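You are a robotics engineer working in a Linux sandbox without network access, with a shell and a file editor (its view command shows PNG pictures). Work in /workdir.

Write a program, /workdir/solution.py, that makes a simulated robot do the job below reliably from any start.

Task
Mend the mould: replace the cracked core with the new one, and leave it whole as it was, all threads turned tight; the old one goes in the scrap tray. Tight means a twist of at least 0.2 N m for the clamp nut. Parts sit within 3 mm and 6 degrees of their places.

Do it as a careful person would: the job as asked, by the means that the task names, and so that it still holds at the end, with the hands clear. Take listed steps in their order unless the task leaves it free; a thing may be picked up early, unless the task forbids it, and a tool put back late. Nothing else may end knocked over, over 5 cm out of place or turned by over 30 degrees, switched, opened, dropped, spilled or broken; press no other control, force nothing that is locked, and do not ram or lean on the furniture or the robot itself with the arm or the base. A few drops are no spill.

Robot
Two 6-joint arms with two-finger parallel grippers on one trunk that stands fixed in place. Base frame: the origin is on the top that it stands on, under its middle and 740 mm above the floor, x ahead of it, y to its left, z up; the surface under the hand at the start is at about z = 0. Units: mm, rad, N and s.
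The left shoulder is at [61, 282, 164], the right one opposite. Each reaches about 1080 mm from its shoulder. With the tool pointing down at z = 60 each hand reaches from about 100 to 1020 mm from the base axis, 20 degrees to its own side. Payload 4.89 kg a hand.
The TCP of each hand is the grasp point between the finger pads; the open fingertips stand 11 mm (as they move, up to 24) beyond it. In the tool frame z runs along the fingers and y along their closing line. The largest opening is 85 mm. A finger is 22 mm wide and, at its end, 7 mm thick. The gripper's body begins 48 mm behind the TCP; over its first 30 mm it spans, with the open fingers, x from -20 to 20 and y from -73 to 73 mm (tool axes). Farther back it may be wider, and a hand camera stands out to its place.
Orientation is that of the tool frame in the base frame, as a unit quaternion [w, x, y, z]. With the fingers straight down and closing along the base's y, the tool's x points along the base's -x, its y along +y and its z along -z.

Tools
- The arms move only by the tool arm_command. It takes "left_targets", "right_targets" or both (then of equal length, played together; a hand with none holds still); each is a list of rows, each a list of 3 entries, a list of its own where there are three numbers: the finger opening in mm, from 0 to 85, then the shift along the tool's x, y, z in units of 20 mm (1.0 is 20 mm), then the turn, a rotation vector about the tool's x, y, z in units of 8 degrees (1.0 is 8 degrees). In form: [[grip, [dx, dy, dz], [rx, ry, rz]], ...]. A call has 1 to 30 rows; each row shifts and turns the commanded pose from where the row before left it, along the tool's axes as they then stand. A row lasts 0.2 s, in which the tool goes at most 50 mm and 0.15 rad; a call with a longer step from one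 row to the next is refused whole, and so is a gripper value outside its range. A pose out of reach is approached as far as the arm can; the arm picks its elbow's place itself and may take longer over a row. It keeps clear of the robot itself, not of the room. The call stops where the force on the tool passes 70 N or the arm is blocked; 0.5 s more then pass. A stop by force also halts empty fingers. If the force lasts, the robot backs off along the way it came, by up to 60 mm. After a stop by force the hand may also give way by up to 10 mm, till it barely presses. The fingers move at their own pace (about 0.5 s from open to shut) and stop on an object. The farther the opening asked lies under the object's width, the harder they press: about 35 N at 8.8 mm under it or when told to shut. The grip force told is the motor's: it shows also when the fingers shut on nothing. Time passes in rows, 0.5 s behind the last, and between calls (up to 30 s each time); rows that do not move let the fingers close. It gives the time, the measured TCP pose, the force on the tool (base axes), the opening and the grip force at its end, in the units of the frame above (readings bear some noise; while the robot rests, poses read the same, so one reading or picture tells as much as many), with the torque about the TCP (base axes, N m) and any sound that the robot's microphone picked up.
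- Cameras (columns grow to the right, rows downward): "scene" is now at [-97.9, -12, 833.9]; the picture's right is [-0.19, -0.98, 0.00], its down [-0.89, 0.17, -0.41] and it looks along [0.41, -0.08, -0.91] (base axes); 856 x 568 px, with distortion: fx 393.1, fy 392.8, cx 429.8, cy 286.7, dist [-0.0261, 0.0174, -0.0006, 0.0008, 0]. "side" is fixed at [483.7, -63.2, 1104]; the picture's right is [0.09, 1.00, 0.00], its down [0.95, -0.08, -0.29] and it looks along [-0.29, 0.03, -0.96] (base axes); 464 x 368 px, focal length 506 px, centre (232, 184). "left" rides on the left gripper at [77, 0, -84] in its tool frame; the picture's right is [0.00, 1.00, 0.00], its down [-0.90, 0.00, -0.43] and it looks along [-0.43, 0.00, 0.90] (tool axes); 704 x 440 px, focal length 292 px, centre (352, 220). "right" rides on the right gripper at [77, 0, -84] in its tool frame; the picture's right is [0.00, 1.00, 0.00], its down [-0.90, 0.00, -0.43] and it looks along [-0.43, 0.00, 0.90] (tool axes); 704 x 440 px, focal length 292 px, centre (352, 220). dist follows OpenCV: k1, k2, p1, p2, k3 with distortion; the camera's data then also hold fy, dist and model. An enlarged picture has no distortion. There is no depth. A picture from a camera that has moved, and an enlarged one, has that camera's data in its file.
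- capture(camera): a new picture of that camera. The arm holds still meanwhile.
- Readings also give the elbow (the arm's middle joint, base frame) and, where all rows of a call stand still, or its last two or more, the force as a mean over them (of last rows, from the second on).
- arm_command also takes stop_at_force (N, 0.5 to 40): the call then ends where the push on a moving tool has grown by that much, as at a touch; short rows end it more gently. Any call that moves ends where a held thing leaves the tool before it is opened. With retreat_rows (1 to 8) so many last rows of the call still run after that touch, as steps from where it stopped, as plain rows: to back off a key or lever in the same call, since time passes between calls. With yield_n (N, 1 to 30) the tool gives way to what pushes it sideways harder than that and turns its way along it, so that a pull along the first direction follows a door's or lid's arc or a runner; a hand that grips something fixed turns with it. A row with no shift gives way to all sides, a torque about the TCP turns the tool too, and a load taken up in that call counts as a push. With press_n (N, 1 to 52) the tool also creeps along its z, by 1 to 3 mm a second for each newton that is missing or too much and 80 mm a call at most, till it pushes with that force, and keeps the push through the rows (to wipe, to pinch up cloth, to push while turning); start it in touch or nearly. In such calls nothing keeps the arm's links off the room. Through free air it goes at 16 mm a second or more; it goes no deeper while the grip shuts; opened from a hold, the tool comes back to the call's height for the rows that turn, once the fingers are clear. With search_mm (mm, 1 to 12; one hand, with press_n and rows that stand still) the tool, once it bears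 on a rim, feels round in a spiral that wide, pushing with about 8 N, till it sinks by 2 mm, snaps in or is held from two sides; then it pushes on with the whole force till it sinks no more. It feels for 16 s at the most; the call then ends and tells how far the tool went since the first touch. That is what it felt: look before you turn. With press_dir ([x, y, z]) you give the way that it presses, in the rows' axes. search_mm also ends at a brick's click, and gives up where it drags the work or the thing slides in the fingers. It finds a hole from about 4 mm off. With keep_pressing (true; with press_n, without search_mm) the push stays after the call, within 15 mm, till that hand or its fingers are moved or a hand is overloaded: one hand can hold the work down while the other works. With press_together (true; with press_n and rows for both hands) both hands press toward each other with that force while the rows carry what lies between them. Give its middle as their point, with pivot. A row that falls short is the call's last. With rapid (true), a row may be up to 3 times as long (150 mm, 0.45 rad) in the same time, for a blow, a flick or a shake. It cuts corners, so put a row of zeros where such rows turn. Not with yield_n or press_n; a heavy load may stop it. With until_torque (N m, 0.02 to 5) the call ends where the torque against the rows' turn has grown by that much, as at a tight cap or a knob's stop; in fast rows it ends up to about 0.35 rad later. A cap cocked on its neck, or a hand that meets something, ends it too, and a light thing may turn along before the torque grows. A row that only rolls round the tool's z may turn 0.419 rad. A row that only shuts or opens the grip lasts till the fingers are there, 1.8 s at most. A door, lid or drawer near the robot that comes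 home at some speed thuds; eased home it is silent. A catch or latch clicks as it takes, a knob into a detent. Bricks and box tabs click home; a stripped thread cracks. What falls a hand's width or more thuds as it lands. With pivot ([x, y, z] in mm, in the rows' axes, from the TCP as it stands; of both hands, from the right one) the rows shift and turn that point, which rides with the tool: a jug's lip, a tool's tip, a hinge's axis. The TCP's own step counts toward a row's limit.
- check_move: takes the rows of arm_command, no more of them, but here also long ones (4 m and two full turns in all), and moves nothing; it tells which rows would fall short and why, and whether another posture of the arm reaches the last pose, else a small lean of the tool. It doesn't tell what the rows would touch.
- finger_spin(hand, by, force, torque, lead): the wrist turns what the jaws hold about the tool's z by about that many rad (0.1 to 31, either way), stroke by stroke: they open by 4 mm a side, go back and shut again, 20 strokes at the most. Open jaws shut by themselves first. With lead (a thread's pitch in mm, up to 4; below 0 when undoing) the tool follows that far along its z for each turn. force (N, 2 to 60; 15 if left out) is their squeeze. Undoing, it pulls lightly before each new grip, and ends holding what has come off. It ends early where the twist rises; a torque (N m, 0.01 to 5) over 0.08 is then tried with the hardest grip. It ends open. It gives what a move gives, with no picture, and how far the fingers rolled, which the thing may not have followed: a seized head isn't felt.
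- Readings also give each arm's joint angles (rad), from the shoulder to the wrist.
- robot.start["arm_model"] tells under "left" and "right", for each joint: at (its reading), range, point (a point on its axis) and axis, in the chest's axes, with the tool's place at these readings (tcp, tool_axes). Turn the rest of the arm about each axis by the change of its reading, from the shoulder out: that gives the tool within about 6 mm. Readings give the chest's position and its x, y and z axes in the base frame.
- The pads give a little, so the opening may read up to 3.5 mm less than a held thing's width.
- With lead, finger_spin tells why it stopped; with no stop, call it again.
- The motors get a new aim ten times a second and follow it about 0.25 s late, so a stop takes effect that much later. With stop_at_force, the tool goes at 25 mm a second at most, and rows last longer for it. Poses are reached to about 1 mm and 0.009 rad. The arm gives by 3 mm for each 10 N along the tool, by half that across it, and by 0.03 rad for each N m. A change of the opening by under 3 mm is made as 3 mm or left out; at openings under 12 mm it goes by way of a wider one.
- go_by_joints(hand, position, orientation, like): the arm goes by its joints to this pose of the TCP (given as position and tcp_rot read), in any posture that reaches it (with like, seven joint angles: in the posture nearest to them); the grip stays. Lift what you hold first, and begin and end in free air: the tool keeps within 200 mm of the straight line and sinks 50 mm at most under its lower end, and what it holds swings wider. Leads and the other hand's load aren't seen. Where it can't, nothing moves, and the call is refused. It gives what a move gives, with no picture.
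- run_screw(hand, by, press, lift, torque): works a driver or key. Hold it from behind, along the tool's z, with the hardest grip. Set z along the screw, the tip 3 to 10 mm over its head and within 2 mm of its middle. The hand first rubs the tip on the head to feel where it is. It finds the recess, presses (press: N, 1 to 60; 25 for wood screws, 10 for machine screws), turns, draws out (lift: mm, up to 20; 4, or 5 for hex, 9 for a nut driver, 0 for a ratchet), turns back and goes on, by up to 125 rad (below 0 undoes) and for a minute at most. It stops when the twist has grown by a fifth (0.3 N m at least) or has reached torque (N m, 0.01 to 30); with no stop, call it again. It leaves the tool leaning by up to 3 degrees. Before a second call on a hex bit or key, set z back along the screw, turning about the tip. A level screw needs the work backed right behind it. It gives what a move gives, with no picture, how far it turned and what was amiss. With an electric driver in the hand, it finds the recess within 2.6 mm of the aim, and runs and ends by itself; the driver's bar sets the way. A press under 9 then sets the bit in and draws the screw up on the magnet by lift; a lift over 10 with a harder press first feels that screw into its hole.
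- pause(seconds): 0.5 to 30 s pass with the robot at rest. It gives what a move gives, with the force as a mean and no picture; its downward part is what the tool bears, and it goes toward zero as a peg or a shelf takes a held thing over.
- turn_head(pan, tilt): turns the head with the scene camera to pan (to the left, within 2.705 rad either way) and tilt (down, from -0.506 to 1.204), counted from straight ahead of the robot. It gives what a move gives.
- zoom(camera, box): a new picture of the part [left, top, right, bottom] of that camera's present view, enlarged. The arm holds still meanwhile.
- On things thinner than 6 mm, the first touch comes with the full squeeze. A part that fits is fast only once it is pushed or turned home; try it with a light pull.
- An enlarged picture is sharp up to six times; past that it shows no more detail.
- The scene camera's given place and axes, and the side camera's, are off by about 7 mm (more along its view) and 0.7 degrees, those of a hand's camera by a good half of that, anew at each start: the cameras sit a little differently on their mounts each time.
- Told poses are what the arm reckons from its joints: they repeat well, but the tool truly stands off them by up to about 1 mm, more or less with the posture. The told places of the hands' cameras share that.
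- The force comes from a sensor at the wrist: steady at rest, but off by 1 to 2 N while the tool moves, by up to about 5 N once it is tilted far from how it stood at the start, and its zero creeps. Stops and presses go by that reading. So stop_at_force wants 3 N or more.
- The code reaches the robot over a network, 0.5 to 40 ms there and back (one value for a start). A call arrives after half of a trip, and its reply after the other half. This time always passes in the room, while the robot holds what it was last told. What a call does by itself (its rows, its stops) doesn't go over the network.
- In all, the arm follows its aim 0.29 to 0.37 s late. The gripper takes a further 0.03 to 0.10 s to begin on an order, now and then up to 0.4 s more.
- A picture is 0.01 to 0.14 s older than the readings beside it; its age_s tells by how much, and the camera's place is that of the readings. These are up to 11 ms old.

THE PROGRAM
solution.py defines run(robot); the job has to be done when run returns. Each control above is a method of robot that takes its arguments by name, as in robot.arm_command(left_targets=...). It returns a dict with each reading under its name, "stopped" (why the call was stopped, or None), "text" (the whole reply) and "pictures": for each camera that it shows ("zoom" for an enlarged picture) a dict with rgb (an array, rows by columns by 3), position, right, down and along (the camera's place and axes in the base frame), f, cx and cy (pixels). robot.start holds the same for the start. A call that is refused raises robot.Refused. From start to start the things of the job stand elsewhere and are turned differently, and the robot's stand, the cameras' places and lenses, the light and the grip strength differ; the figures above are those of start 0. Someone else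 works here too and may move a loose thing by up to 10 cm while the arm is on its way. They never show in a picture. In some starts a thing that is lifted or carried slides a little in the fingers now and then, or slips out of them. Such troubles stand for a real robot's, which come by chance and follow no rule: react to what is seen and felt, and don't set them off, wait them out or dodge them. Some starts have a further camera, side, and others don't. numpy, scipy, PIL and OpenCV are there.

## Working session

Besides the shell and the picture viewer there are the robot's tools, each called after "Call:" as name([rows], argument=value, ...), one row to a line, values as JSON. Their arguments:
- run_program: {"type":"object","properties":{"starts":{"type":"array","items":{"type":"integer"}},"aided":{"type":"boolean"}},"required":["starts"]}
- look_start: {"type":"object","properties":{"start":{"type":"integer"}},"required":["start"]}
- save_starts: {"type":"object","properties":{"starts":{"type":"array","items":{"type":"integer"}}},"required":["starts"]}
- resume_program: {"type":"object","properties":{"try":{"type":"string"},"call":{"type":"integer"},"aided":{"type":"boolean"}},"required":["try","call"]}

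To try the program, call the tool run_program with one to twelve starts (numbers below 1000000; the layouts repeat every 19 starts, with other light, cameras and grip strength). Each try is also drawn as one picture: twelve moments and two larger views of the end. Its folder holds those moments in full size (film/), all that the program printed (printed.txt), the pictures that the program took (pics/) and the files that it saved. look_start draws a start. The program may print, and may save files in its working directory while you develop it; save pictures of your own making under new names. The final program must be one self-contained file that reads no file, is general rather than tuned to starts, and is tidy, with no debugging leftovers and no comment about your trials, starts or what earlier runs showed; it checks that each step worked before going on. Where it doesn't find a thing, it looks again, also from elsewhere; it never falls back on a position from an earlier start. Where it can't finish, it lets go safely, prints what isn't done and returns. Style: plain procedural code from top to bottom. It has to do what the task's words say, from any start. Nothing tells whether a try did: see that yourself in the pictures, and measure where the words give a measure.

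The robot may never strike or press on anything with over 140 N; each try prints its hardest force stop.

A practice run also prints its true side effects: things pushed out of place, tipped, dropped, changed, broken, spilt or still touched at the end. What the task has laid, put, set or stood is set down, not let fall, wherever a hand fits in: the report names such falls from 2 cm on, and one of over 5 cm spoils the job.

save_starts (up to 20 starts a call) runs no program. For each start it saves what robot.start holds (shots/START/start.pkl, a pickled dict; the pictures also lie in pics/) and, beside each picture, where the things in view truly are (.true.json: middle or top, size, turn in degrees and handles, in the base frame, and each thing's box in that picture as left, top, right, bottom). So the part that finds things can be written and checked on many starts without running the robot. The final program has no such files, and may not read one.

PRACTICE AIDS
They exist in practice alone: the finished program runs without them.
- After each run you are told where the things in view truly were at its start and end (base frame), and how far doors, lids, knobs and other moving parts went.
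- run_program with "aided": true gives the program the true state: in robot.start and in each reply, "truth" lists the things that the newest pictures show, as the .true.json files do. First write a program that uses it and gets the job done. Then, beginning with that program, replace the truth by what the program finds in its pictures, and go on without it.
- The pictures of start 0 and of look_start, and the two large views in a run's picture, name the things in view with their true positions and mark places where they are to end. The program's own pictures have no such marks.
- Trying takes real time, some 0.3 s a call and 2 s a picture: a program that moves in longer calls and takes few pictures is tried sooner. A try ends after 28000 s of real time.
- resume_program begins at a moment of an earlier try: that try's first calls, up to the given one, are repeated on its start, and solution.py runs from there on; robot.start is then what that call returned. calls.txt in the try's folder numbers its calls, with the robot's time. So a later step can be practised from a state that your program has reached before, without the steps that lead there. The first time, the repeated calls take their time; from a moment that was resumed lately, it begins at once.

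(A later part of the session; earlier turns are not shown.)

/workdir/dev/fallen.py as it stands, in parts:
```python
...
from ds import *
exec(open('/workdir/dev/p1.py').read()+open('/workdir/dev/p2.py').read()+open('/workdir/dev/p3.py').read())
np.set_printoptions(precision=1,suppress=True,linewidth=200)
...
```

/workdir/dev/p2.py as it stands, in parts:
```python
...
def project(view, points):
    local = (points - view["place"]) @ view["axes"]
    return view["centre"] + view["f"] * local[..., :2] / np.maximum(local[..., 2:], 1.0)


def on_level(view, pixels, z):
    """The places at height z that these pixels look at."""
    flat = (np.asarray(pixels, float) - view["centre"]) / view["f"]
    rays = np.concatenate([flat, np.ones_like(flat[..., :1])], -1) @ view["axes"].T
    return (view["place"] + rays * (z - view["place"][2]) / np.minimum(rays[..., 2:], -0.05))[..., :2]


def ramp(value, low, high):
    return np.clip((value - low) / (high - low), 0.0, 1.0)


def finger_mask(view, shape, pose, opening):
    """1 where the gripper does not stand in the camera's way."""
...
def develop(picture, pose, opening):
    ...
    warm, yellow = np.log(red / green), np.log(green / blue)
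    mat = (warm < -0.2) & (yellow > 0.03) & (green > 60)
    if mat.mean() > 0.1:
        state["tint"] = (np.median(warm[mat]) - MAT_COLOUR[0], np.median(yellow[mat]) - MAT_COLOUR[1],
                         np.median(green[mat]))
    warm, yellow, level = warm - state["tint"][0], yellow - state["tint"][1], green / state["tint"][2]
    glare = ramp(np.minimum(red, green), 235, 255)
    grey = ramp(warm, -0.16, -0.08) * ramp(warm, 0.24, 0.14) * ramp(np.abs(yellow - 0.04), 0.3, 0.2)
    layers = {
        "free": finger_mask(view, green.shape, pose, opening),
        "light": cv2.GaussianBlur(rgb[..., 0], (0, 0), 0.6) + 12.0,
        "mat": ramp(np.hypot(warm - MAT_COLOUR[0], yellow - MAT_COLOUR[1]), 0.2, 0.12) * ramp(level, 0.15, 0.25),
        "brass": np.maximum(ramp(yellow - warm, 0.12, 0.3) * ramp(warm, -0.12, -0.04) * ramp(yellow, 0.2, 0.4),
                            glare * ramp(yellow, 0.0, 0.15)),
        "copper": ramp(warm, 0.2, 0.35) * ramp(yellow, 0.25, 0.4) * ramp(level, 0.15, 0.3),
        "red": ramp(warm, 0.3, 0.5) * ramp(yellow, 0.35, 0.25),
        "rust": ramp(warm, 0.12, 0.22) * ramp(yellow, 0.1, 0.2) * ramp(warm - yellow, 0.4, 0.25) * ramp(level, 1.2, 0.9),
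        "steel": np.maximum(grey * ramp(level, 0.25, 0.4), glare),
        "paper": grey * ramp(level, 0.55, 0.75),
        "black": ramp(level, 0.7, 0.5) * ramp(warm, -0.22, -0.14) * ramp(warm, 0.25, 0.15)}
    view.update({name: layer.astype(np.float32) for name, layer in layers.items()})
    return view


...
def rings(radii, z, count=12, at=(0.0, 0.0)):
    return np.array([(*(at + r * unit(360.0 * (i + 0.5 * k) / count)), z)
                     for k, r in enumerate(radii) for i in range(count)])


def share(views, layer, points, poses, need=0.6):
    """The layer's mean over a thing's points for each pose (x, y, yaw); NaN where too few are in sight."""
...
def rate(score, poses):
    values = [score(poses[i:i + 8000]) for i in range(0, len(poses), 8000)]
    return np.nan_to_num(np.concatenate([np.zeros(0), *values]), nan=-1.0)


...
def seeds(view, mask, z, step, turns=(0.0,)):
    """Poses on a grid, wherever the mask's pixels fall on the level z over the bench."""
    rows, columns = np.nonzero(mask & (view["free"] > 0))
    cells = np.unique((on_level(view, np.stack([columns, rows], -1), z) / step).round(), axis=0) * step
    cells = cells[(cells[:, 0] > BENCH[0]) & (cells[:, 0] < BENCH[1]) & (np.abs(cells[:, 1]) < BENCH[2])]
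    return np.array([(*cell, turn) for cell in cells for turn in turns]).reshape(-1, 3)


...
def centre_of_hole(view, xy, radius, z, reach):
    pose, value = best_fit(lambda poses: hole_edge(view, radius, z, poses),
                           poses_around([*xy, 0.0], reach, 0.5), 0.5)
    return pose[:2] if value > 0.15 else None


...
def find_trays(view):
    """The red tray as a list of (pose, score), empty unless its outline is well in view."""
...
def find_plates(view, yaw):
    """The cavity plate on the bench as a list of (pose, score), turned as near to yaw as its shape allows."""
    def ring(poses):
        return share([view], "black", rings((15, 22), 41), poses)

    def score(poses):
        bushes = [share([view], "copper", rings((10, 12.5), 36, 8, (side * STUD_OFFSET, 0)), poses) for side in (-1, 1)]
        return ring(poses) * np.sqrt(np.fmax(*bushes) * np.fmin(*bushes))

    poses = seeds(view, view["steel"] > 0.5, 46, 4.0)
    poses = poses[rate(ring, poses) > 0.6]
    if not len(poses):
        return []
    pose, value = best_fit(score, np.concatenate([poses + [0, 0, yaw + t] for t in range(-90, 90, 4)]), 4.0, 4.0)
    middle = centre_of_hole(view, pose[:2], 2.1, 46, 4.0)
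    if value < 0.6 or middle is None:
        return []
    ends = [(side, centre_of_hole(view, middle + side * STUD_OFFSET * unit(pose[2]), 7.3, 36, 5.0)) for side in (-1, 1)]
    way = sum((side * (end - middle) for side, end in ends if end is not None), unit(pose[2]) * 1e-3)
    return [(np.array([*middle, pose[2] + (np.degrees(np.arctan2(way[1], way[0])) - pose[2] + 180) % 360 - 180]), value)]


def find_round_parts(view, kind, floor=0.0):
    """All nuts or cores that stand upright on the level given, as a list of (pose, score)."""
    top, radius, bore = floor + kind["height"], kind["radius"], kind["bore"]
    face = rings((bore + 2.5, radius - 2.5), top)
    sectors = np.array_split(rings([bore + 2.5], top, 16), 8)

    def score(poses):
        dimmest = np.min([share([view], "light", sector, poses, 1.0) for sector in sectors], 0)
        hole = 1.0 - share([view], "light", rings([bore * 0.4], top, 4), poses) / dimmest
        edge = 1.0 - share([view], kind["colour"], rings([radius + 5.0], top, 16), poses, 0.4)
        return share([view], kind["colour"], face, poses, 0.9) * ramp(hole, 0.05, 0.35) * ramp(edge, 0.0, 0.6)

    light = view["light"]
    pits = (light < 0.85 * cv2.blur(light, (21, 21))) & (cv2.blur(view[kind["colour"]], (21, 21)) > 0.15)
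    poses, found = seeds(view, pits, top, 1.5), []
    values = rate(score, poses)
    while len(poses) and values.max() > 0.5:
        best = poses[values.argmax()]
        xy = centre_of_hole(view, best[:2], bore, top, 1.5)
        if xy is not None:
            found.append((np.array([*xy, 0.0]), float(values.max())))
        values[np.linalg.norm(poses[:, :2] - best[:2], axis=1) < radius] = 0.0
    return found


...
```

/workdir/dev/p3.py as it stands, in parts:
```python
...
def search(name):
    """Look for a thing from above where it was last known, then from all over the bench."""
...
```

```bash
cd /workdir/dev; mkdir -p v1; cp p1.py p2.py p3.py hooks.py v1/
cat > p1.py <<'EOF'
"""Replace the cracked core of a clamped mould with the new one, using the right hand and its camera.

Lengths are in mm and angles in degrees. A pose of the hand is [x, y, z, yaw, tilt]: the fingers point down at
tilt 0 and always close along a level line.
"""
import re

import cv2
import numpy as np
from scipy.optimize import least_squares
from scipy.spatial.transform import Rotation

HAND = "right"
ARM_BASE = {"right": np.array([60.0, -420.0]), "left": np.array([60.0, 420.0])}
WRIST_OFFSET = 127.0
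WRIST_LENGTH = 242.0
ROLL_RANGE = 166.0
TILTS = (-30, -15, 0, 15, 30, 45, 60)
PARKED_HEADING = -40.0
CAMERA_PLACE = np.array([77.0, 0.0, -84.0])
PAD_DEPTH = 16.5

BENCH = (-130.0, 700.0, 620.0)
MAT_COLOUR = (-0.31, 0.16)
SAFE_HEIGHT = 52.0
SURVEY_HEIGHT = 340.0
SURVEY = ((200, -200, 0), (200, 110, 0), (350, 110, 0), (350, 110, 180), (300, -180, 180), (200, -230, -90),
          (230, -60, 90), (230, 260, 0), (380, -300, 0), (260, 260, 180))

# The mould's measures, from its middle and from the bench.
STUD_OFFSET = 68.0
POCKET_OFFSET = 26.0
NUT_SEAT = 106.0
NUT_TOP = 121.0
SPRUE_TOP = 116.0
PITCH = 1.25
TWIST = 0.36
TRAY_FLOOR = 4.0
FLOORS = (0.0, TRAY_FLOOR, 16.0, 26.0, 70.0, 96.0)

# A box is (along, across, half length, half width, top). A section is (radius, from, to) along a part's axis,
# counted from its middle. "hang" is the height of the TCP over a held part's foot, "seat" the height of the foot
# when the part rests on the mould, and "pin" the top of what it slides over to get there.
MOULD_BOXES = ((0, 0, 111, 49, 16), (0, 0, 86, 29, 70), (47, 0, 9, 50, 62), (-47, 0, 9, 50, 62),
               (68, 0, 8, 8, 121), (-68, 0, 8, 8, 121), (26, 0, 3, 3, 85), (-26, 0, 3, 3, 85))
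NUT = dict(boxes=((0, 0, 14, 14, 15),), sections=((9.0, -7.5, -2.5), (14.0, -2.5, 7.5)), size=(14, 14, 15.0),
           hang=26.4, widths=(27, 27), opening=44, seat=113.5, pin=121.0, force=4.0, slack=4.8,
           colour="brass", stands_out="gold", radius=14.0, bore=4.3, on_side=90.0)
CORE = dict(boxes=((0, 0, 15, 15, 26),), sections=((15.0, -13.0, -3.0), (11.8, -3.0, 13.0)), size=(15, 15, 26.0),
            hang=36.5, widths=(24, 30), opening=44, seat=60.0, pin=85.0, force=8.0, slack=9.0,
            colour="steel", stands_out="bare", radius=12.0, bore=3.1, on_side=102.0)
SCRAP = dict(CORE, colour="rust", stands_out="brown")
PLATE = dict(boxes=((0, 0, 86, 29, 26), (0, 0, 26, 26, 46), (68, 0, 14, 14, 36), (-68, 0, 14, 14, 36)),
             sections=((28.0, -23.0, 23.0),), size=(85, 28, 46.0),
             hang=23.0, widths=(56, 56), opening=80, seat=70.0, pin=121.0, force=14.0, slack=9.0)
TRAY = dict(boxes=((0, 0, 65, 50, TRAY_FLOOR), (66, 0, 6, 57, 32), (-66, 0, 6, 57, 32),
                   (0, 51, 72, 6, 32), (0, -51, 72, 6, 32)))
KINDS = {"first nut": NUT, "second nut": NUT, "new core": CORE, "sound core": CORE, "cracked core": SCRAP,
         "cavity plate": PLATE, "scrap tray": TRAY}

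state = {}
world = {}


class Failed(Exception):
    """A step of the job could not be done."""


class Dropped(Exception):
    """What the hand carried has left the fingers."""


# ---------------------------------------------------------------- motion

def orient(yaw, tilt=0.0):
    return Rotation.from_euler("ZY", [yaw, 180.0 + tilt], degrees=True).as_matrix()


def unit(angle):
    return np.array([np.cos(np.radians(angle)), np.sin(np.radians(angle))])


def wrapped(angle):
    return (angle + 180.0) % 360.0 - 180.0


def tip_reach(opening):
    return float(np.interp(opening, [0, 10, 28, 40, 56, 70, 85], [25.1, 25.0, 23.9, 22.7, 20.1, 16.5, 11.0]))


def heading(xy, hand=HAND):
    """Direction of the arm's plane, which is also the middle of the wrist's roll range."""
    d = np.asarray(xy[:2], float) - ARM_BASE[hand]
    lean = np.degrees(np.arcsin(min(1.0, WRIST_OFFSET / np.hypot(*d))))
    return np.degrees(np.arctan2(d[1], d[0])) + (lean if hand == "left" else -lean)


def reading(name, hand=HAND):
    return np.array(state["reply"][hand + "_" + name], float)


def measured(hand=HAND):
    """The hand's pose, and its turn as a rotation matrix."""
    w, x, y, z = reading("tcp_rot", hand)
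    rot = Rotation.from_quat([x, y, z, w]).as_matrix()
    joints = np.degrees(reading("joint angles", hand))
    rough = (joints[0] - joints[6]) * (1 if hand == "right" else -1)
    yaw = rough + wrapped(np.degrees(np.arctan2(-rot[0, 1], rot[1, 1])) - rough)
    tilt = np.degrees(np.arctan2(rot[2, 0], -rot[2, 2]))
    return np.array([*reading("position", hand), yaw, tilt]), rot


def resync(hand=HAND):
    """Take the hand's measured pose as its aim, without the small lean that a contact leaves."""
    pose, state["rot"][hand] = measured(hand)
    nearest = min(TILTS, key=lambda tilt: abs(tilt - pose[4]))
    if abs(nearest - pose[4]) < 3.0:
        pose[4] = nearest
    state["aim"][hand] = pose


def aim(hand=HAND):
    return state["aim"][hand].copy()


def line(start, goal, step, turn=8.0):
    """Poses from start to goal, one for each row, easing in and out."""
    need = max(np.linalg.norm(goal[:3] - start[:3]) / step, np.linalg.norm(goal[3:] - start[3:]) / turn, 1e-6)
    count = max(1, int(np.ceil(need)))
    if count < 3:
        weights = np.ones(count)
    else:
        weights = np.concatenate([[0.3, 0.7], np.ones(count - 2), [0.7, 0.3]])
    return [start + (goal - start) * part for part in np.cumsum(weights) / weights.sum()]


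def rows_for(poses, hand=HAND):
    place, rot, rows = aim(hand)[:3], state["rot"][hand], []
    for pose in poses:
        after = orient(pose[3], pose[4])
        turn = Rotation.from_matrix(rot.T @ after).as_rotvec(degrees=True)
        rows.append([float(state["grip"][hand]), (rot.T @ (pose[:3] - place) / 20.0).tolist(), (turn / 8.0).tolist()])
        place, rot = pose[:3], after
    return rows


def grips(kind):
    return kind["widths"][0] - 5.0 < reading("opening") < kind["widths"][1] + 4.0


def play(poses, rest=0, hand=HAND, **options):
    """Run the hand through the poses; returns why it stopped, or an empty text."""
    poses = list(poses) + [poses[-1]] * rest
    level = orient(*aim(hand)[3:])
    if "search_mm" in options:
        state["rot"][hand] = level
    elif Rotation.from_matrix(level.T @ state["rot"][hand]).magnitude() > 0.002:
        poses.insert(0, aim(hand))
    why = ""
    while poses and not why:
        part, poses, start = poses[:30], poses[30:], aim(hand)
        state["reply"] = state["robot"].arm_command(**{hand + "_targets": rows_for(part, hand)}, **options)
        why = state["reply"]["stopped"] or ""
        now, goal = measured(hand)[0], part[-1].copy()
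        if "on the row's line" in why:
            way = goal - start
            goal = start + way * np.clip((now - start)[:3] @ way[:3] / max(way[:3] @ way[:3], 1e-9), -1, 1)
        if "press_n" in options or (why and "on the row's line" not in why):
            resync(hand)
        elif np.linalg.norm(now[:3] - goal[:3]) > 5.0 or np.abs(now[3:] - goal[3:]).max() > 5.0:
            resync(hand)
            why = why or "fell short"
        else:
            state["aim"][hand], state["rot"][hand] = goal, orient(goal[3], goal[4])
        if state["load"] and ("left the tool" in why or not grips(state["load"]["kind"])):
            raise Dropped
    return why


def move(xy=None, z=None, yaw=None, step=35.0, turn=8.0, rest=0, **options):
    start, goal = aim(), aim()
    for where, value in ((slice(0, 2), xy), (2, z), (3, yaw)):
        if value is not None:
            goal[where] = value
    return play(line(start, goal, step, turn), rest, **options)


def feel_to(z, force=5.0, step=3.0):
    """Go slowly up or down to z, stopping at a touch; returns how far the hand is from z then."""
    move(z=z, step=step, stop_at_force=force)
    return abs(aim()[2] - z)


def line_up(xy):
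    """Trim the hand's place until its reading agrees with xy."""
    for _ in range(3):
        if np.linalg.norm(reading("position")[:2] - xy) < 0.4:
            break
        state["aim"][HAND][:3] = reading("position")
        move(xy=xy, rest=1)


def set_grip(opening):
    state["grip"][HAND] = opening
    play([aim()], rest=1)


def reachable(poses):
    """How many of these poses the arm can run through, by its own account."""
    fine, index, last = [], [], aim()
    for number, pose in enumerate(poses):
        count = int(np.ceil(max(np.abs(pose[3:] - last[3:]).max() / 60.0, 1)))
        fine += [last + (pose - last) * (i + 1) / count for i in range(count)]
        index += [number] * count
        last = pose
    try:
        text = state["robot"].check_move(**{HAND + "_targets": rows_for(fine)})["text"]
    except state["robot"].Refused:
        return 0
    short = re.search(r"short\D*(\d+)", text)
    return index[min(int(short.group(1)), len(index)) - 1] if short else len(poses)


def fold_left_arm():
    """Draw the left arm up over its own base, with its shoulder turned away from the bench's middle."""
    start = aim("left")
    first = heading(start, "left")
    reach = (start[:2] - ARM_BASE["left"]) @ unit(first)
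    poses, last = [], start
    for ahead, z, direction in ((reach, start[2] + 70, first), (330.0, 590.0, first), (130.0, 660.0, first),
                                *((130.0, 660.0, a) for a in np.linspace(first, PARKED_HEADING, 9)[1:])):
        xy = ARM_BASE["left"] + ahead * unit(direction) + WRIST_OFFSET * unit(direction - 90.0)
        pose = np.array([*xy, z, start[3] + direction - first, 0.0])
        poses += line(last, pose, 40.0)
        last = pose
    return play(poses, hand="left")


# ---------------------------------------------------------------- clearance

def on_mould(along, across=0.0):
    """A place on the mould, given along its length and across it."""
    x, y, yaw = world["mould"]
    return np.array([x, y]) + along * unit(yaw) + across * unit(yaw + 90.0)


def note(name, how, xy, yaw=0.0, lean=0.0, floor=0.0):
    """Keep a thing's pose, and how it is known: "seated" on the mould, "spotted" upright, or "examined"."""
    world["things"][name] = {"how": how, "xy": np.array(xy, float), "yaw": yaw, "lean": lean, "floor": floor}


def placed(boxes, xy, yaw, floor=0.0):
    return [(*(xy + along * unit(yaw) + across * unit(yaw + 90.0)), yaw, length, width, floor + top)
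            for along, across, length, width, top in boxes]


def obstacles(without=None):
    """Everything known on the bench as upright boxes: x, y, yaw, half length, half width, top."""
    boxes = [(0, 0, 0, 50, 50, 60), (-20, 0, 0, 92, 32, 100), (0, 0, 0, 18, 18, 900),
             (*ARM_BASE["right"], 0, 80, 80, 240), (*ARM_BASE["left"], 37, 72, 72, 240),
             (*(ARM_BASE["left"] + 125 * unit(PARKED_HEADING - 90)), PARKED_HEADING, 66, 85, 900)]
    if world["mould"] is not None:
        boxes += placed(MOULD_BOXES, world["mould"][:2], world["mould"][2])
    if world["leaflet"] is not None:
        steps = [((back + 200) / 2, 0, (200 - back) / 2, 217, min(268, 2 * back + 20)) for back in range(0, 140, 10)]
        boxes += placed(steps, world["leaflet"][:2], world["leaflet"][2])
    for name, thing in world["things"].items():
        if name != without:
            outline = KINDS[name]["boxes"] if thing["lean"] % 180 == 0 else [(0, 0, 18, 18, 31)]
            boxes += placed(outline, thing["xy"], thing["yaw"], thing["floor"])
    return np.array(boxes, float)


def gaps(points, boxes):
    """For each point and box, the level distance between them."""
    d = points[:, None, :2] - boxes[None, :, :2]
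    c, s = np.cos(np.radians(boxes[:, 2])), np.sin(np.radians(boxes[:, 2]))
    return np.hypot(np.maximum(np.abs(d[..., 0] * c + d[..., 1] * s) - boxes[:, 3], 0),
                    np.maximum(np.abs(d[..., 1] * c - d[..., 0] * s) - boxes[:, 4], 0))


def clearance(points, boxes):
    """Least distance from the points to the boxes."""
    return float(np.hypot(gaps(points, boxes), np.maximum(points[:, None, 2] - boxes[:, 5], 0)).min())


def floor_under(points, boxes):
    return np.where(gaps(points, boxes) == 0, boxes[:, 5], 0.0).max(1)


def grid(xs, ys, z):
    return np.array([(x, y, z) for x in xs for y in ys], float)


def hand_shape(opening):
    """Points on the underside of the fingers, the gripper's body and the camera, in the tool frame."""
    tip, half = tip_reach(opening), opening / 2.0
    parts = []
    for z, thick, wide in ((tip, 7, 11), (tip - 14, 9, 11), (tip - 28, 15, 11), (tip - 42, 26, 15)):
        ys = np.linspace(half, half + thick, 2 + thick // 14)
        parts.append(grid((-wide, 0, wide), np.concatenate([ys, -ys]), z))
    parts.append(grid((-20, 0, 20), np.linspace(-1, 1, 11) * max(66, half + 31), -46))
    parts += [np.array([(*(45 * unit(a)), z) for a in range(0, 360, 30)]) for z in (-78, -130)]
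    parts.append(grid((55, 77, 98), (-24, 0, 24), -68))
    return np.concatenate(parts)


def load_shape():
    """Points round what the hand carries, in the tool frame."""
    load = state["load"]
    if not load:
        return np.zeros((0, 3))
    length, width, height = load["kind"]["size"]
    faces = [grid(np.linspace(-length, length, 3 + length // 10), (-width, 0, width), side * height / 2)
             for side in (-1, 1)]
    return load["middle"] + np.concatenate(faces) @ orient(0.0, load["tilt"])


def hand_points(pose, shape):
    """The shape's points and those under the wrist's links, in the base frame."""
    rot = orient(pose[3], pose[4])
    wrist = pose[:3] - WRIST_LENGTH * rot[:, 2]
    aside = np.array([*unit(heading(wrist) - 90.0), 0.0])
    ahead = np.cross(aside, rot[:, 2])
    spans = np.array([(55, 0), (0, -50), (-100, -60), (-45, 127), (-45, 190), (-150, 190)])
    links = wrist + spans @ np.array([ahead / np.linalg.norm(ahead), aside]) - [0, 0, 55]
    return np.concatenate([pose[:3] + shape @ rot.T, links])


def depth(pose, shape):
    """How far the shape reaches down below the TCP."""
    return -float((shape @ orient(pose[3], pose[4])[2]).min())


def at_height(pose, z):
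    return np.array([*pose[:2], z, *pose[3:]])


def rate_route(route, shape, boxes):
    """The least room along a route, and its cost: its length, and the stretch with the load over other things."""
    steps = [pose for a, b in zip(route, route[1:]) for pose in line(a, b, 18.0, 12.0)]
    room, cost, load = np.inf, 0.1 * len(steps), load_shape()
    for pose in steps:
        points = hand_points(pose, shape)
        room = min(room, clearance(points, boxes), points[:, 2].min())
        if room <= 1:
            break
        if len(load) and gaps(pose[:3] + load @ orient(pose[3], pose[4]).T, boxes).min() < 5:
            cost += 1
    return room, cost + 3 * max(10 - room, 0)


def plan_route(goal, opening, then):
    """Poses that lead up, across and down to the goal, clear of the things on the bench and of the robot."""
    start, boxes = aim(), obstacles()
    shape = np.concatenate([hand_shape(float(reading("opening"))), hand_shape(opening), load_shape()])
    if clearance(hand_points(goal, shape), boxes) <= 1:
        return None
    hang = max(depth(start, shape), depth(goal, shape))
    lowest = max(start[2], goal[2], hang + SAFE_HEIGHT)
    hubs = [(start[:2] + goal[:2]) / 2 + (shift, 0) for shift in (70, -70, 140, -140)]
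    if state["load"]:
        hubs += [end[:2] + 90 * unit(world["mould"][2] + turn) for end in (start, goal) for turn in (0, 90, 180, 270)]
    tries = 0
    for z in sorted({max(lowest, hang + rise) for rise in (0, 138, 190, 300)}):
        first, last = at_height(start, z), at_height(goal, z)
        ways = [[], [np.array([*last[:3], *first[3:]])], [np.array([*first[:3], *last[3:]])]]
        ways += [[np.array([*hub, z, *first[3:]]), np.array([*hub, z, *last[3:]])] for hub in hubs]
        routes = [[first, *way, last] for way in ways
                  if all(abs(pose[3] - heading(pose)) <= ROLL_RANGE + 5 for pose in (*way, last))]
        rated = [(*rate_route(route, shape, boxes), route) for route in routes]
        for room, _, route in sorted(rated, key=lambda entry: entry[1]):
            if room >= (8 if z < hang + 300 else 2) and tries < 6:
                tries += 1
                trial = route + [goal] + ([] if then is None else [then])
                count = reachable(trial)
                if count >= len(route):
                    return route + [goal] if count == len(trial) else None
    return None


def travel(goal, opening=None, then=None):
    """Go to a pose by a clear route, provided that the pose 'then' can be reached from it."""
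    opening = state["grip"][HAND] if state["load"] or opening is None else opening
    route = plan_route(np.array(goal, float), float(reading("opening")) if state["load"] else opening, then)
    if route is None:
        return False
    if opening != state["grip"][HAND] and route[0][2] > aim()[2] + 1:
        move(z=route[0][2])
    state["grip"][HAND] = opening
    poses, last = [], aim()
    for pose in route:
        if np.abs(pose - last).max() > 1e-6:
            only_roll = np.abs(np.delete(pose - last, 3)).max() < 1e-6 and pose[4] == 0
            poses += line(last, pose, 35.0, 16.0 if only_roll else 8.0)
            last = pose
    return not play(poses or [last], rest=2)


def yaws_at(xy, spacing=15.0, first=0.0):
    """Turns of the hand that the wrist can take at this place, evenly spaced from the first; nearest first."""
    yaws = [yaw for yaw in first % spacing + np.arange(-360.0, 361.0, spacing) if abs(yaw - heading(xy)) <= ROLL_RANGE]
    return sorted(yaws, key=lambda yaw: abs(yaw - aim()[3]))


def ranked(choices, shape, boxes, watch=None):
    """Of the (pose, cost) choices, the poses that leave the hand room, best first; it should see 'watch'."""
    rated = []
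    for pose, cost in choices:
        rot, points = orient(pose[3], pose[4]), hand_points(pose, shape)
        room, wrist = clearance(points, boxes), pose[:3] - WRIST_LENGTH * rot[:, 2]
        if room < 1.5 or points[:, 2].min() < -0.5 or np.linalg.norm(wrist[:2] - ARM_BASE[HAND]) < 262:
            continue
        value = min(room, 12) - cost - abs(pose[3] - aim()[3]) / 120 - (6 + abs(pose[4]) / 4 if pose[4] else 0)
        if watch is not None:
            eye = pose[:3] + [0, 0, 45] + rot @ CAMERA_PLACE
            value += 0.7 * min(clearance(np.linspace(watch, eye, 14), boxes), 8)
        rated.append((value, pose))
    return [pose for _, pose in sorted(rated, key=lambda entry: -entry[0])]


def approach(poses, opening, over=SAFE_HEIGHT):
    """Stand over the first of the poses that can be reached, with nothing lower than 'over'; returns that pose."""
    shape = np.concatenate([hand_shape(opening), load_shape()])
    for pose in poses[:24]:
        if travel(at_height(pose, max(over + depth(pose, shape), pose[2] + 15)), opening, then=pose):
            return pose
    return None
EOF
python3 - <<'EOF'
s=open('/workdir/dev/v1/p2.py').read()
# layers
s=s.replace('''    layers = {
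        "free": finger_mask(view, green.shape, pose, opening),
        "light": cv2.GaussianBlur(rgb[..., 0], (0, 0), 0.6) + 12.0,
''','''    brass = np.maximum(ramp(yellow - warm, 0.12, 0.3) * ramp(warm, -0.12, -0.04) * ramp(yellow, 0.2, 0.4),
                       glare * ramp(yellow, 0.0, 0.15))
    slope = np.hypot(*np.gradient(np.log(cv2.GaussianBlur(rgb.mean(2), (0, 0), 0.9) + 12.0)))
    layers = {
        "free": finger_mask(view, green.shape, pose, opening),
        "light": cv2.GaussianBlur(rgb[..., 0], (0, 0), 0.6) + 12.0,
        "edges": ramp(slope, 0.015, 0.07),
''')
s=s.replace('''        "brass": np.maximum(ramp(yellow - warm, 0.12, 0.3) * ramp(warm, -0.12, -0.04) * ramp(yellow, 0.2, 0.4),
                            glare * ramp(yellow, 0.0, 0.15)),
''','''        "bare": ramp(warm - 0.5 * yellow, -0.31, -0.2),
        "brass": brass,
        "gold": np.maximum(brass, ramp(yellow, 0.35, 0.6) * ramp(warm, 0.45, 0.33)),
''')
s=s.replace('''        "rust": ramp(warm, 0.12, 0.22) * ramp(yellow, 0.1, 0.2) * ramp(warm - yellow, 0.4, 0.25) * ramp(level, 1.2, 0.9),
''','''        "rust": (ramp(warm, 0.12, 0.22) * ramp(yellow, 0.1, 0.2) * ramp(warm - yellow, 0.4, 0.25)
                 * ramp(level, 1.2, 0.9)),
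        "brown": (ramp(warm + 0.5 * yellow, 0.12, 0.22) * ramp(warm - yellow, 0.45, 0.3) * ramp(level, 1.0, 0.75)
                  * ramp(yellow, 0.6, 0.45)),
''')
s=s.replace('''    return [(np.array([*middle, pose[2] + (np.degrees(np.arctan2(way[1], way[0])) - pose[2] + 180) % 360 - 180]), value)]''','''    return [(np.array([*middle, pose[2] + wrapped(np.degrees(np.arctan2(way[1], way[0])) - pose[2])]), value)]''')
i=s.index('def find_round_parts')
s=s[:i]+'''def peaks(poses, values, least, apart):
    """The poses that score over 'least' and higher than their neighbours, as a list of (pose, score)."""
    found, values = [], values.copy()
    while len(poses) and values.max() > least:
        best = values.argmax()
        found.append((poses[best], float(values[best])))
        values[np.linalg.norm(poses[:, :2] - poses[best, :2], axis=1) < apart] = 0.0
    return found


def find_round_parts(view, kind, floor=0.0):
    """All nuts or cores that stand upright on the level given, as a list of (pose, score)."""
    top, radius, bore = floor + kind["size"][2], kind["radius"], kind["bore"]
    face = rings((bore + 2.5, radius - 2.5), top)
    sectors = np.array_split(rings([bore + 2.5], top, 16), 8)

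    def score(poses):
        dimmest = np.min([share([view], "light", sector, poses, 1.0) for sector in sectors], 0)
        hole = 1.0 - share([view], "light", rings([bore * 0.4], top, 4), poses) / dimmest
        edge = 1.0 if floor else 1.0 - share([view], kind["colour"], rings([radius + 5.0], top, 16), poses, 0.4)
        return share([view], kind["colour"], face, poses, 0.9) * ramp(hole, 0.05, 0.35) * ramp(edge, 0.0, 0.6)

    light = view["light"]
    pits = (light < 0.85 * cv2.blur(light, (21, 21))) & (cv2.blur(view[kind["colour"]], (21, 21)) > 0.15)
    poses = seeds(view, pits, top, 1.5)
    holes = [(centre_of_hole(view, pose[:2], bore, top, 1.5), value)
             for pose, value in peaks(poses, rate(score, poses), 0.5, radius)]
    return [(np.array([*xy, 0.0]), value) for xy, value in holes if xy is not None]


def in_sight(point, eye, boxes):
    return clearance(np.linspace(point, eye, 60), boxes) > 0


def spot(name, views):
    """Note where a thing stands upright on the bench, if one of the views shows it; returns whether one does."""
    kind, known = KINDS[name], world["things"].get(name)
    boxes, sightings = obstacles(name), []
    for view in views:
        if kind is TRAY:
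            sightings += find_trays(view)
        elif kind is PLATE:
            sightings += find_plates(view, known["yaw"])
        else:
            for pose, value in find_round_parts(view, kind):
                behind = on_level(view, project(view, np.array([*pose[:2], kind["size"][2]])), 14.0)
                around = share([view], "mat", rings([kind["radius"] + 14], kind["size"][2], 16), pose[None], 0.3)[0]
                if in_sight([*behind, 14.0], view["place"], boxes) and around > 0.3:
                    sightings.append((pose, value))
    if not sightings:
        return False
    pose = max(sightings, key=lambda s: s[1] - (np.linalg.norm(s[0][:2] - known["xy"]) / 500 if known else 0))[0]
    note(name, "spotted", pose[:2], pose[2])
    return True


def hints(name, view):
    """Places where a nut or core may lie in any pose, as a list of (xy, floor), the likeliest first."""
    kind, boxes, found = KINDS[name], obstacles(name), []
    layer = kind["stands_out"]
    for floor in FLOORS:
        def score(poses):
            return (share([view], layer, rings((5, 9), floor + 12), poses)
                    - share([view], layer, rings([26], floor + 12, 16), poses, 0.4))

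        poses = seeds(view, view[layer] > 0.5, floor + 12, 4.0)
        blobs = peaks(poses, rate(score, poses), 0.4, 24.0)
        if kind is CORE and floor > TRAY_FLOOR:
            blobs += [(pose, 0.5 * value) for pose, value in find_round_parts(view, kind, floor)]
        found += [(value, pose[:2], floor) for pose, value in blobs if floor_under(pose[None], boxes)[0] == floor
                  and in_sight([*pose[:2], floor + 14], view["place"], boxes)]
    return [(xy, floor) for _, xy, floor in sorted(found, key=lambda hint: -hint[0])]


def resting(kind, pose):
    """The middle and the axes of a part at (x, y, bearing, lean, floor) that rests on that floor."""
    frame = Rotation.from_euler("ZY", pose[2:4], degrees=True).as_matrix()
    rise = max(radius * abs(frame[2, 0]) - end * frame[2, 2] for radius, *ends in kind["sections"] for end in ends)
    return np.array([*pose[:2], pose[4] + rise]), frame


def likeness(views, kind, pose):
    """How well a nut or core in this pose matches the colours and the edges in the views."""
    middle, frame = resting(kind, pose)
    turns = np.radians(np.arange(0, 360, 15))[:, None]
    spokes, total = np.cos(turns) * frame[:, 0] + np.sin(turns) * frame[:, 1], []
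    thin, wide = (cv2.getStructuringElement(cv2.MORPH_ELLIPSE, (size, size)) for size in (3, 11))
    for view in views:
        centre = project(view, middle).round()
        faces, upper = np.zeros((2, 101, 101), np.uint8)
        near = 1 if (view["place"] - middle) @ frame[:, 2] > 0 else -1
        end = near * kind["size"][2] / 2
        for number, (radius, *ends) in enumerate((*kind["sections"][::near], (kind["bore"], end, end))):
            rims = project(view, middle + radius * spokes + np.reshape(ends, (2, 1, 1)) * frame[:, 2])
            rims = ((rims - centre + 50) * 16).astype(np.int32)
            lit = (spokes[:, 2] > 0.3) | (np.array([[-1], [1]]) * frame[2, 2] > 0.3)
            cv2.fillConvexPoly(faces, cv2.convexHull(rims.reshape(-1, 2)), 2 * number + 1, shift=4)
            cv2.fillConvexPoly(faces, cv2.convexHull(rims[max(near, 0)]), 2 * number + 2, shift=4)
            cv2.fillConvexPoly(upper, cv2.convexHull(rims[lit]), 1, shift=4)
        seen, sharp, free = (cv2.getRectSubPix(view[layer], (101, 101), tuple(centre))
                             for layer in (kind["stands_out"], "edges", "free"))
        whole = np.minimum(faces, 1)
        inside, outside, edges = (mask * free / (mask.sum() + 1) for mask in (
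            upper - cv2.erode(upper, wide), cv2.dilate(whole, wide) - whole,
            cv2.morphologyEx(faces, cv2.MORPH_GRADIENT, thin) > 0))
        total.append((seen * (inside - outside) + 1.5 * sharp * edges).sum())
    return float(np.mean(total))


def climb(score, pose, steps):
    """The nearest peak of the score from a pose, as (score, pose)."""
    best = score(pose)
    for scale in (1.0, 0.5, 0.25):
        for step in scale * np.diag(steps)[np.nonzero(steps)]:
            for sign in (1, -1):
                while (value := score(pose + sign * step)) > best:
                    best, pose = value, pose + sign * step
    return best, pose


def fit_pose(views, kind, xy, floor):
    """The best match for a nut or core near xy as (score, pose): upright, upside down, on its side or propped up."""
    def score(pose):
        return likeness(views, kind, pose)

    turns = [(0, 0), (0, 180), *((bearing, kind["on_side"]) for bearing in range(0, 360, 30)),
             *((bearing, 35) for bearing in range(0, 360, 60))]
    fits = sorted((climb(score, np.array([*xy, *turn, floor], float), (3, 3, 0, 0, 0)) for turn in turns),
                  key=lambda fit: -fit[0])
    fits = [climb(score, pose, (2, 2, 16, 10, 0) if pose[3] == 35 else (2, 2, 12, 0, 0)) for _, pose in fits[:6]]
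    value, pose = max(fits, key=lambda fit: fit[0])
    if abs(pose[3]) < 12:
        pose[3] = 0.0
    return value, pose


def shows_bore(view, xy, z, bore):
    hole = centre_of_hole(view, xy, bore, z, 5.0)
    return hole is not None and np.linalg.norm(hole - xy) < 2.5


def shows_home(view, name, floor):
    """Whether a view shows a part upright at its place on the mould, with its foot at that height."""
    kind, xy = KINDS[name], world["seats"][name]
    top = floor + kind["size"][2]
    if kind is PLATE:
        return shows_bore(view, xy, top, 2.1) and all(
            shows_bore(view, on_mould(side * STUD_OFFSET), NUT_SEAT, 7.3) for side in (-1, 1))
    face = rings((kind["bore"] + 2.5, kind["radius"] - 2.5), top)
    return (share([view], kind["colour"], face, np.array([[*xy, 0.0]]))[0] > 0.5
            and (kind is SCRAP or shows_bore(view, xy, top, kind["bore"])))
'''
open('/workdir/dev/p2.py','w').write(s)
EOF
```

```text
(no output)
```

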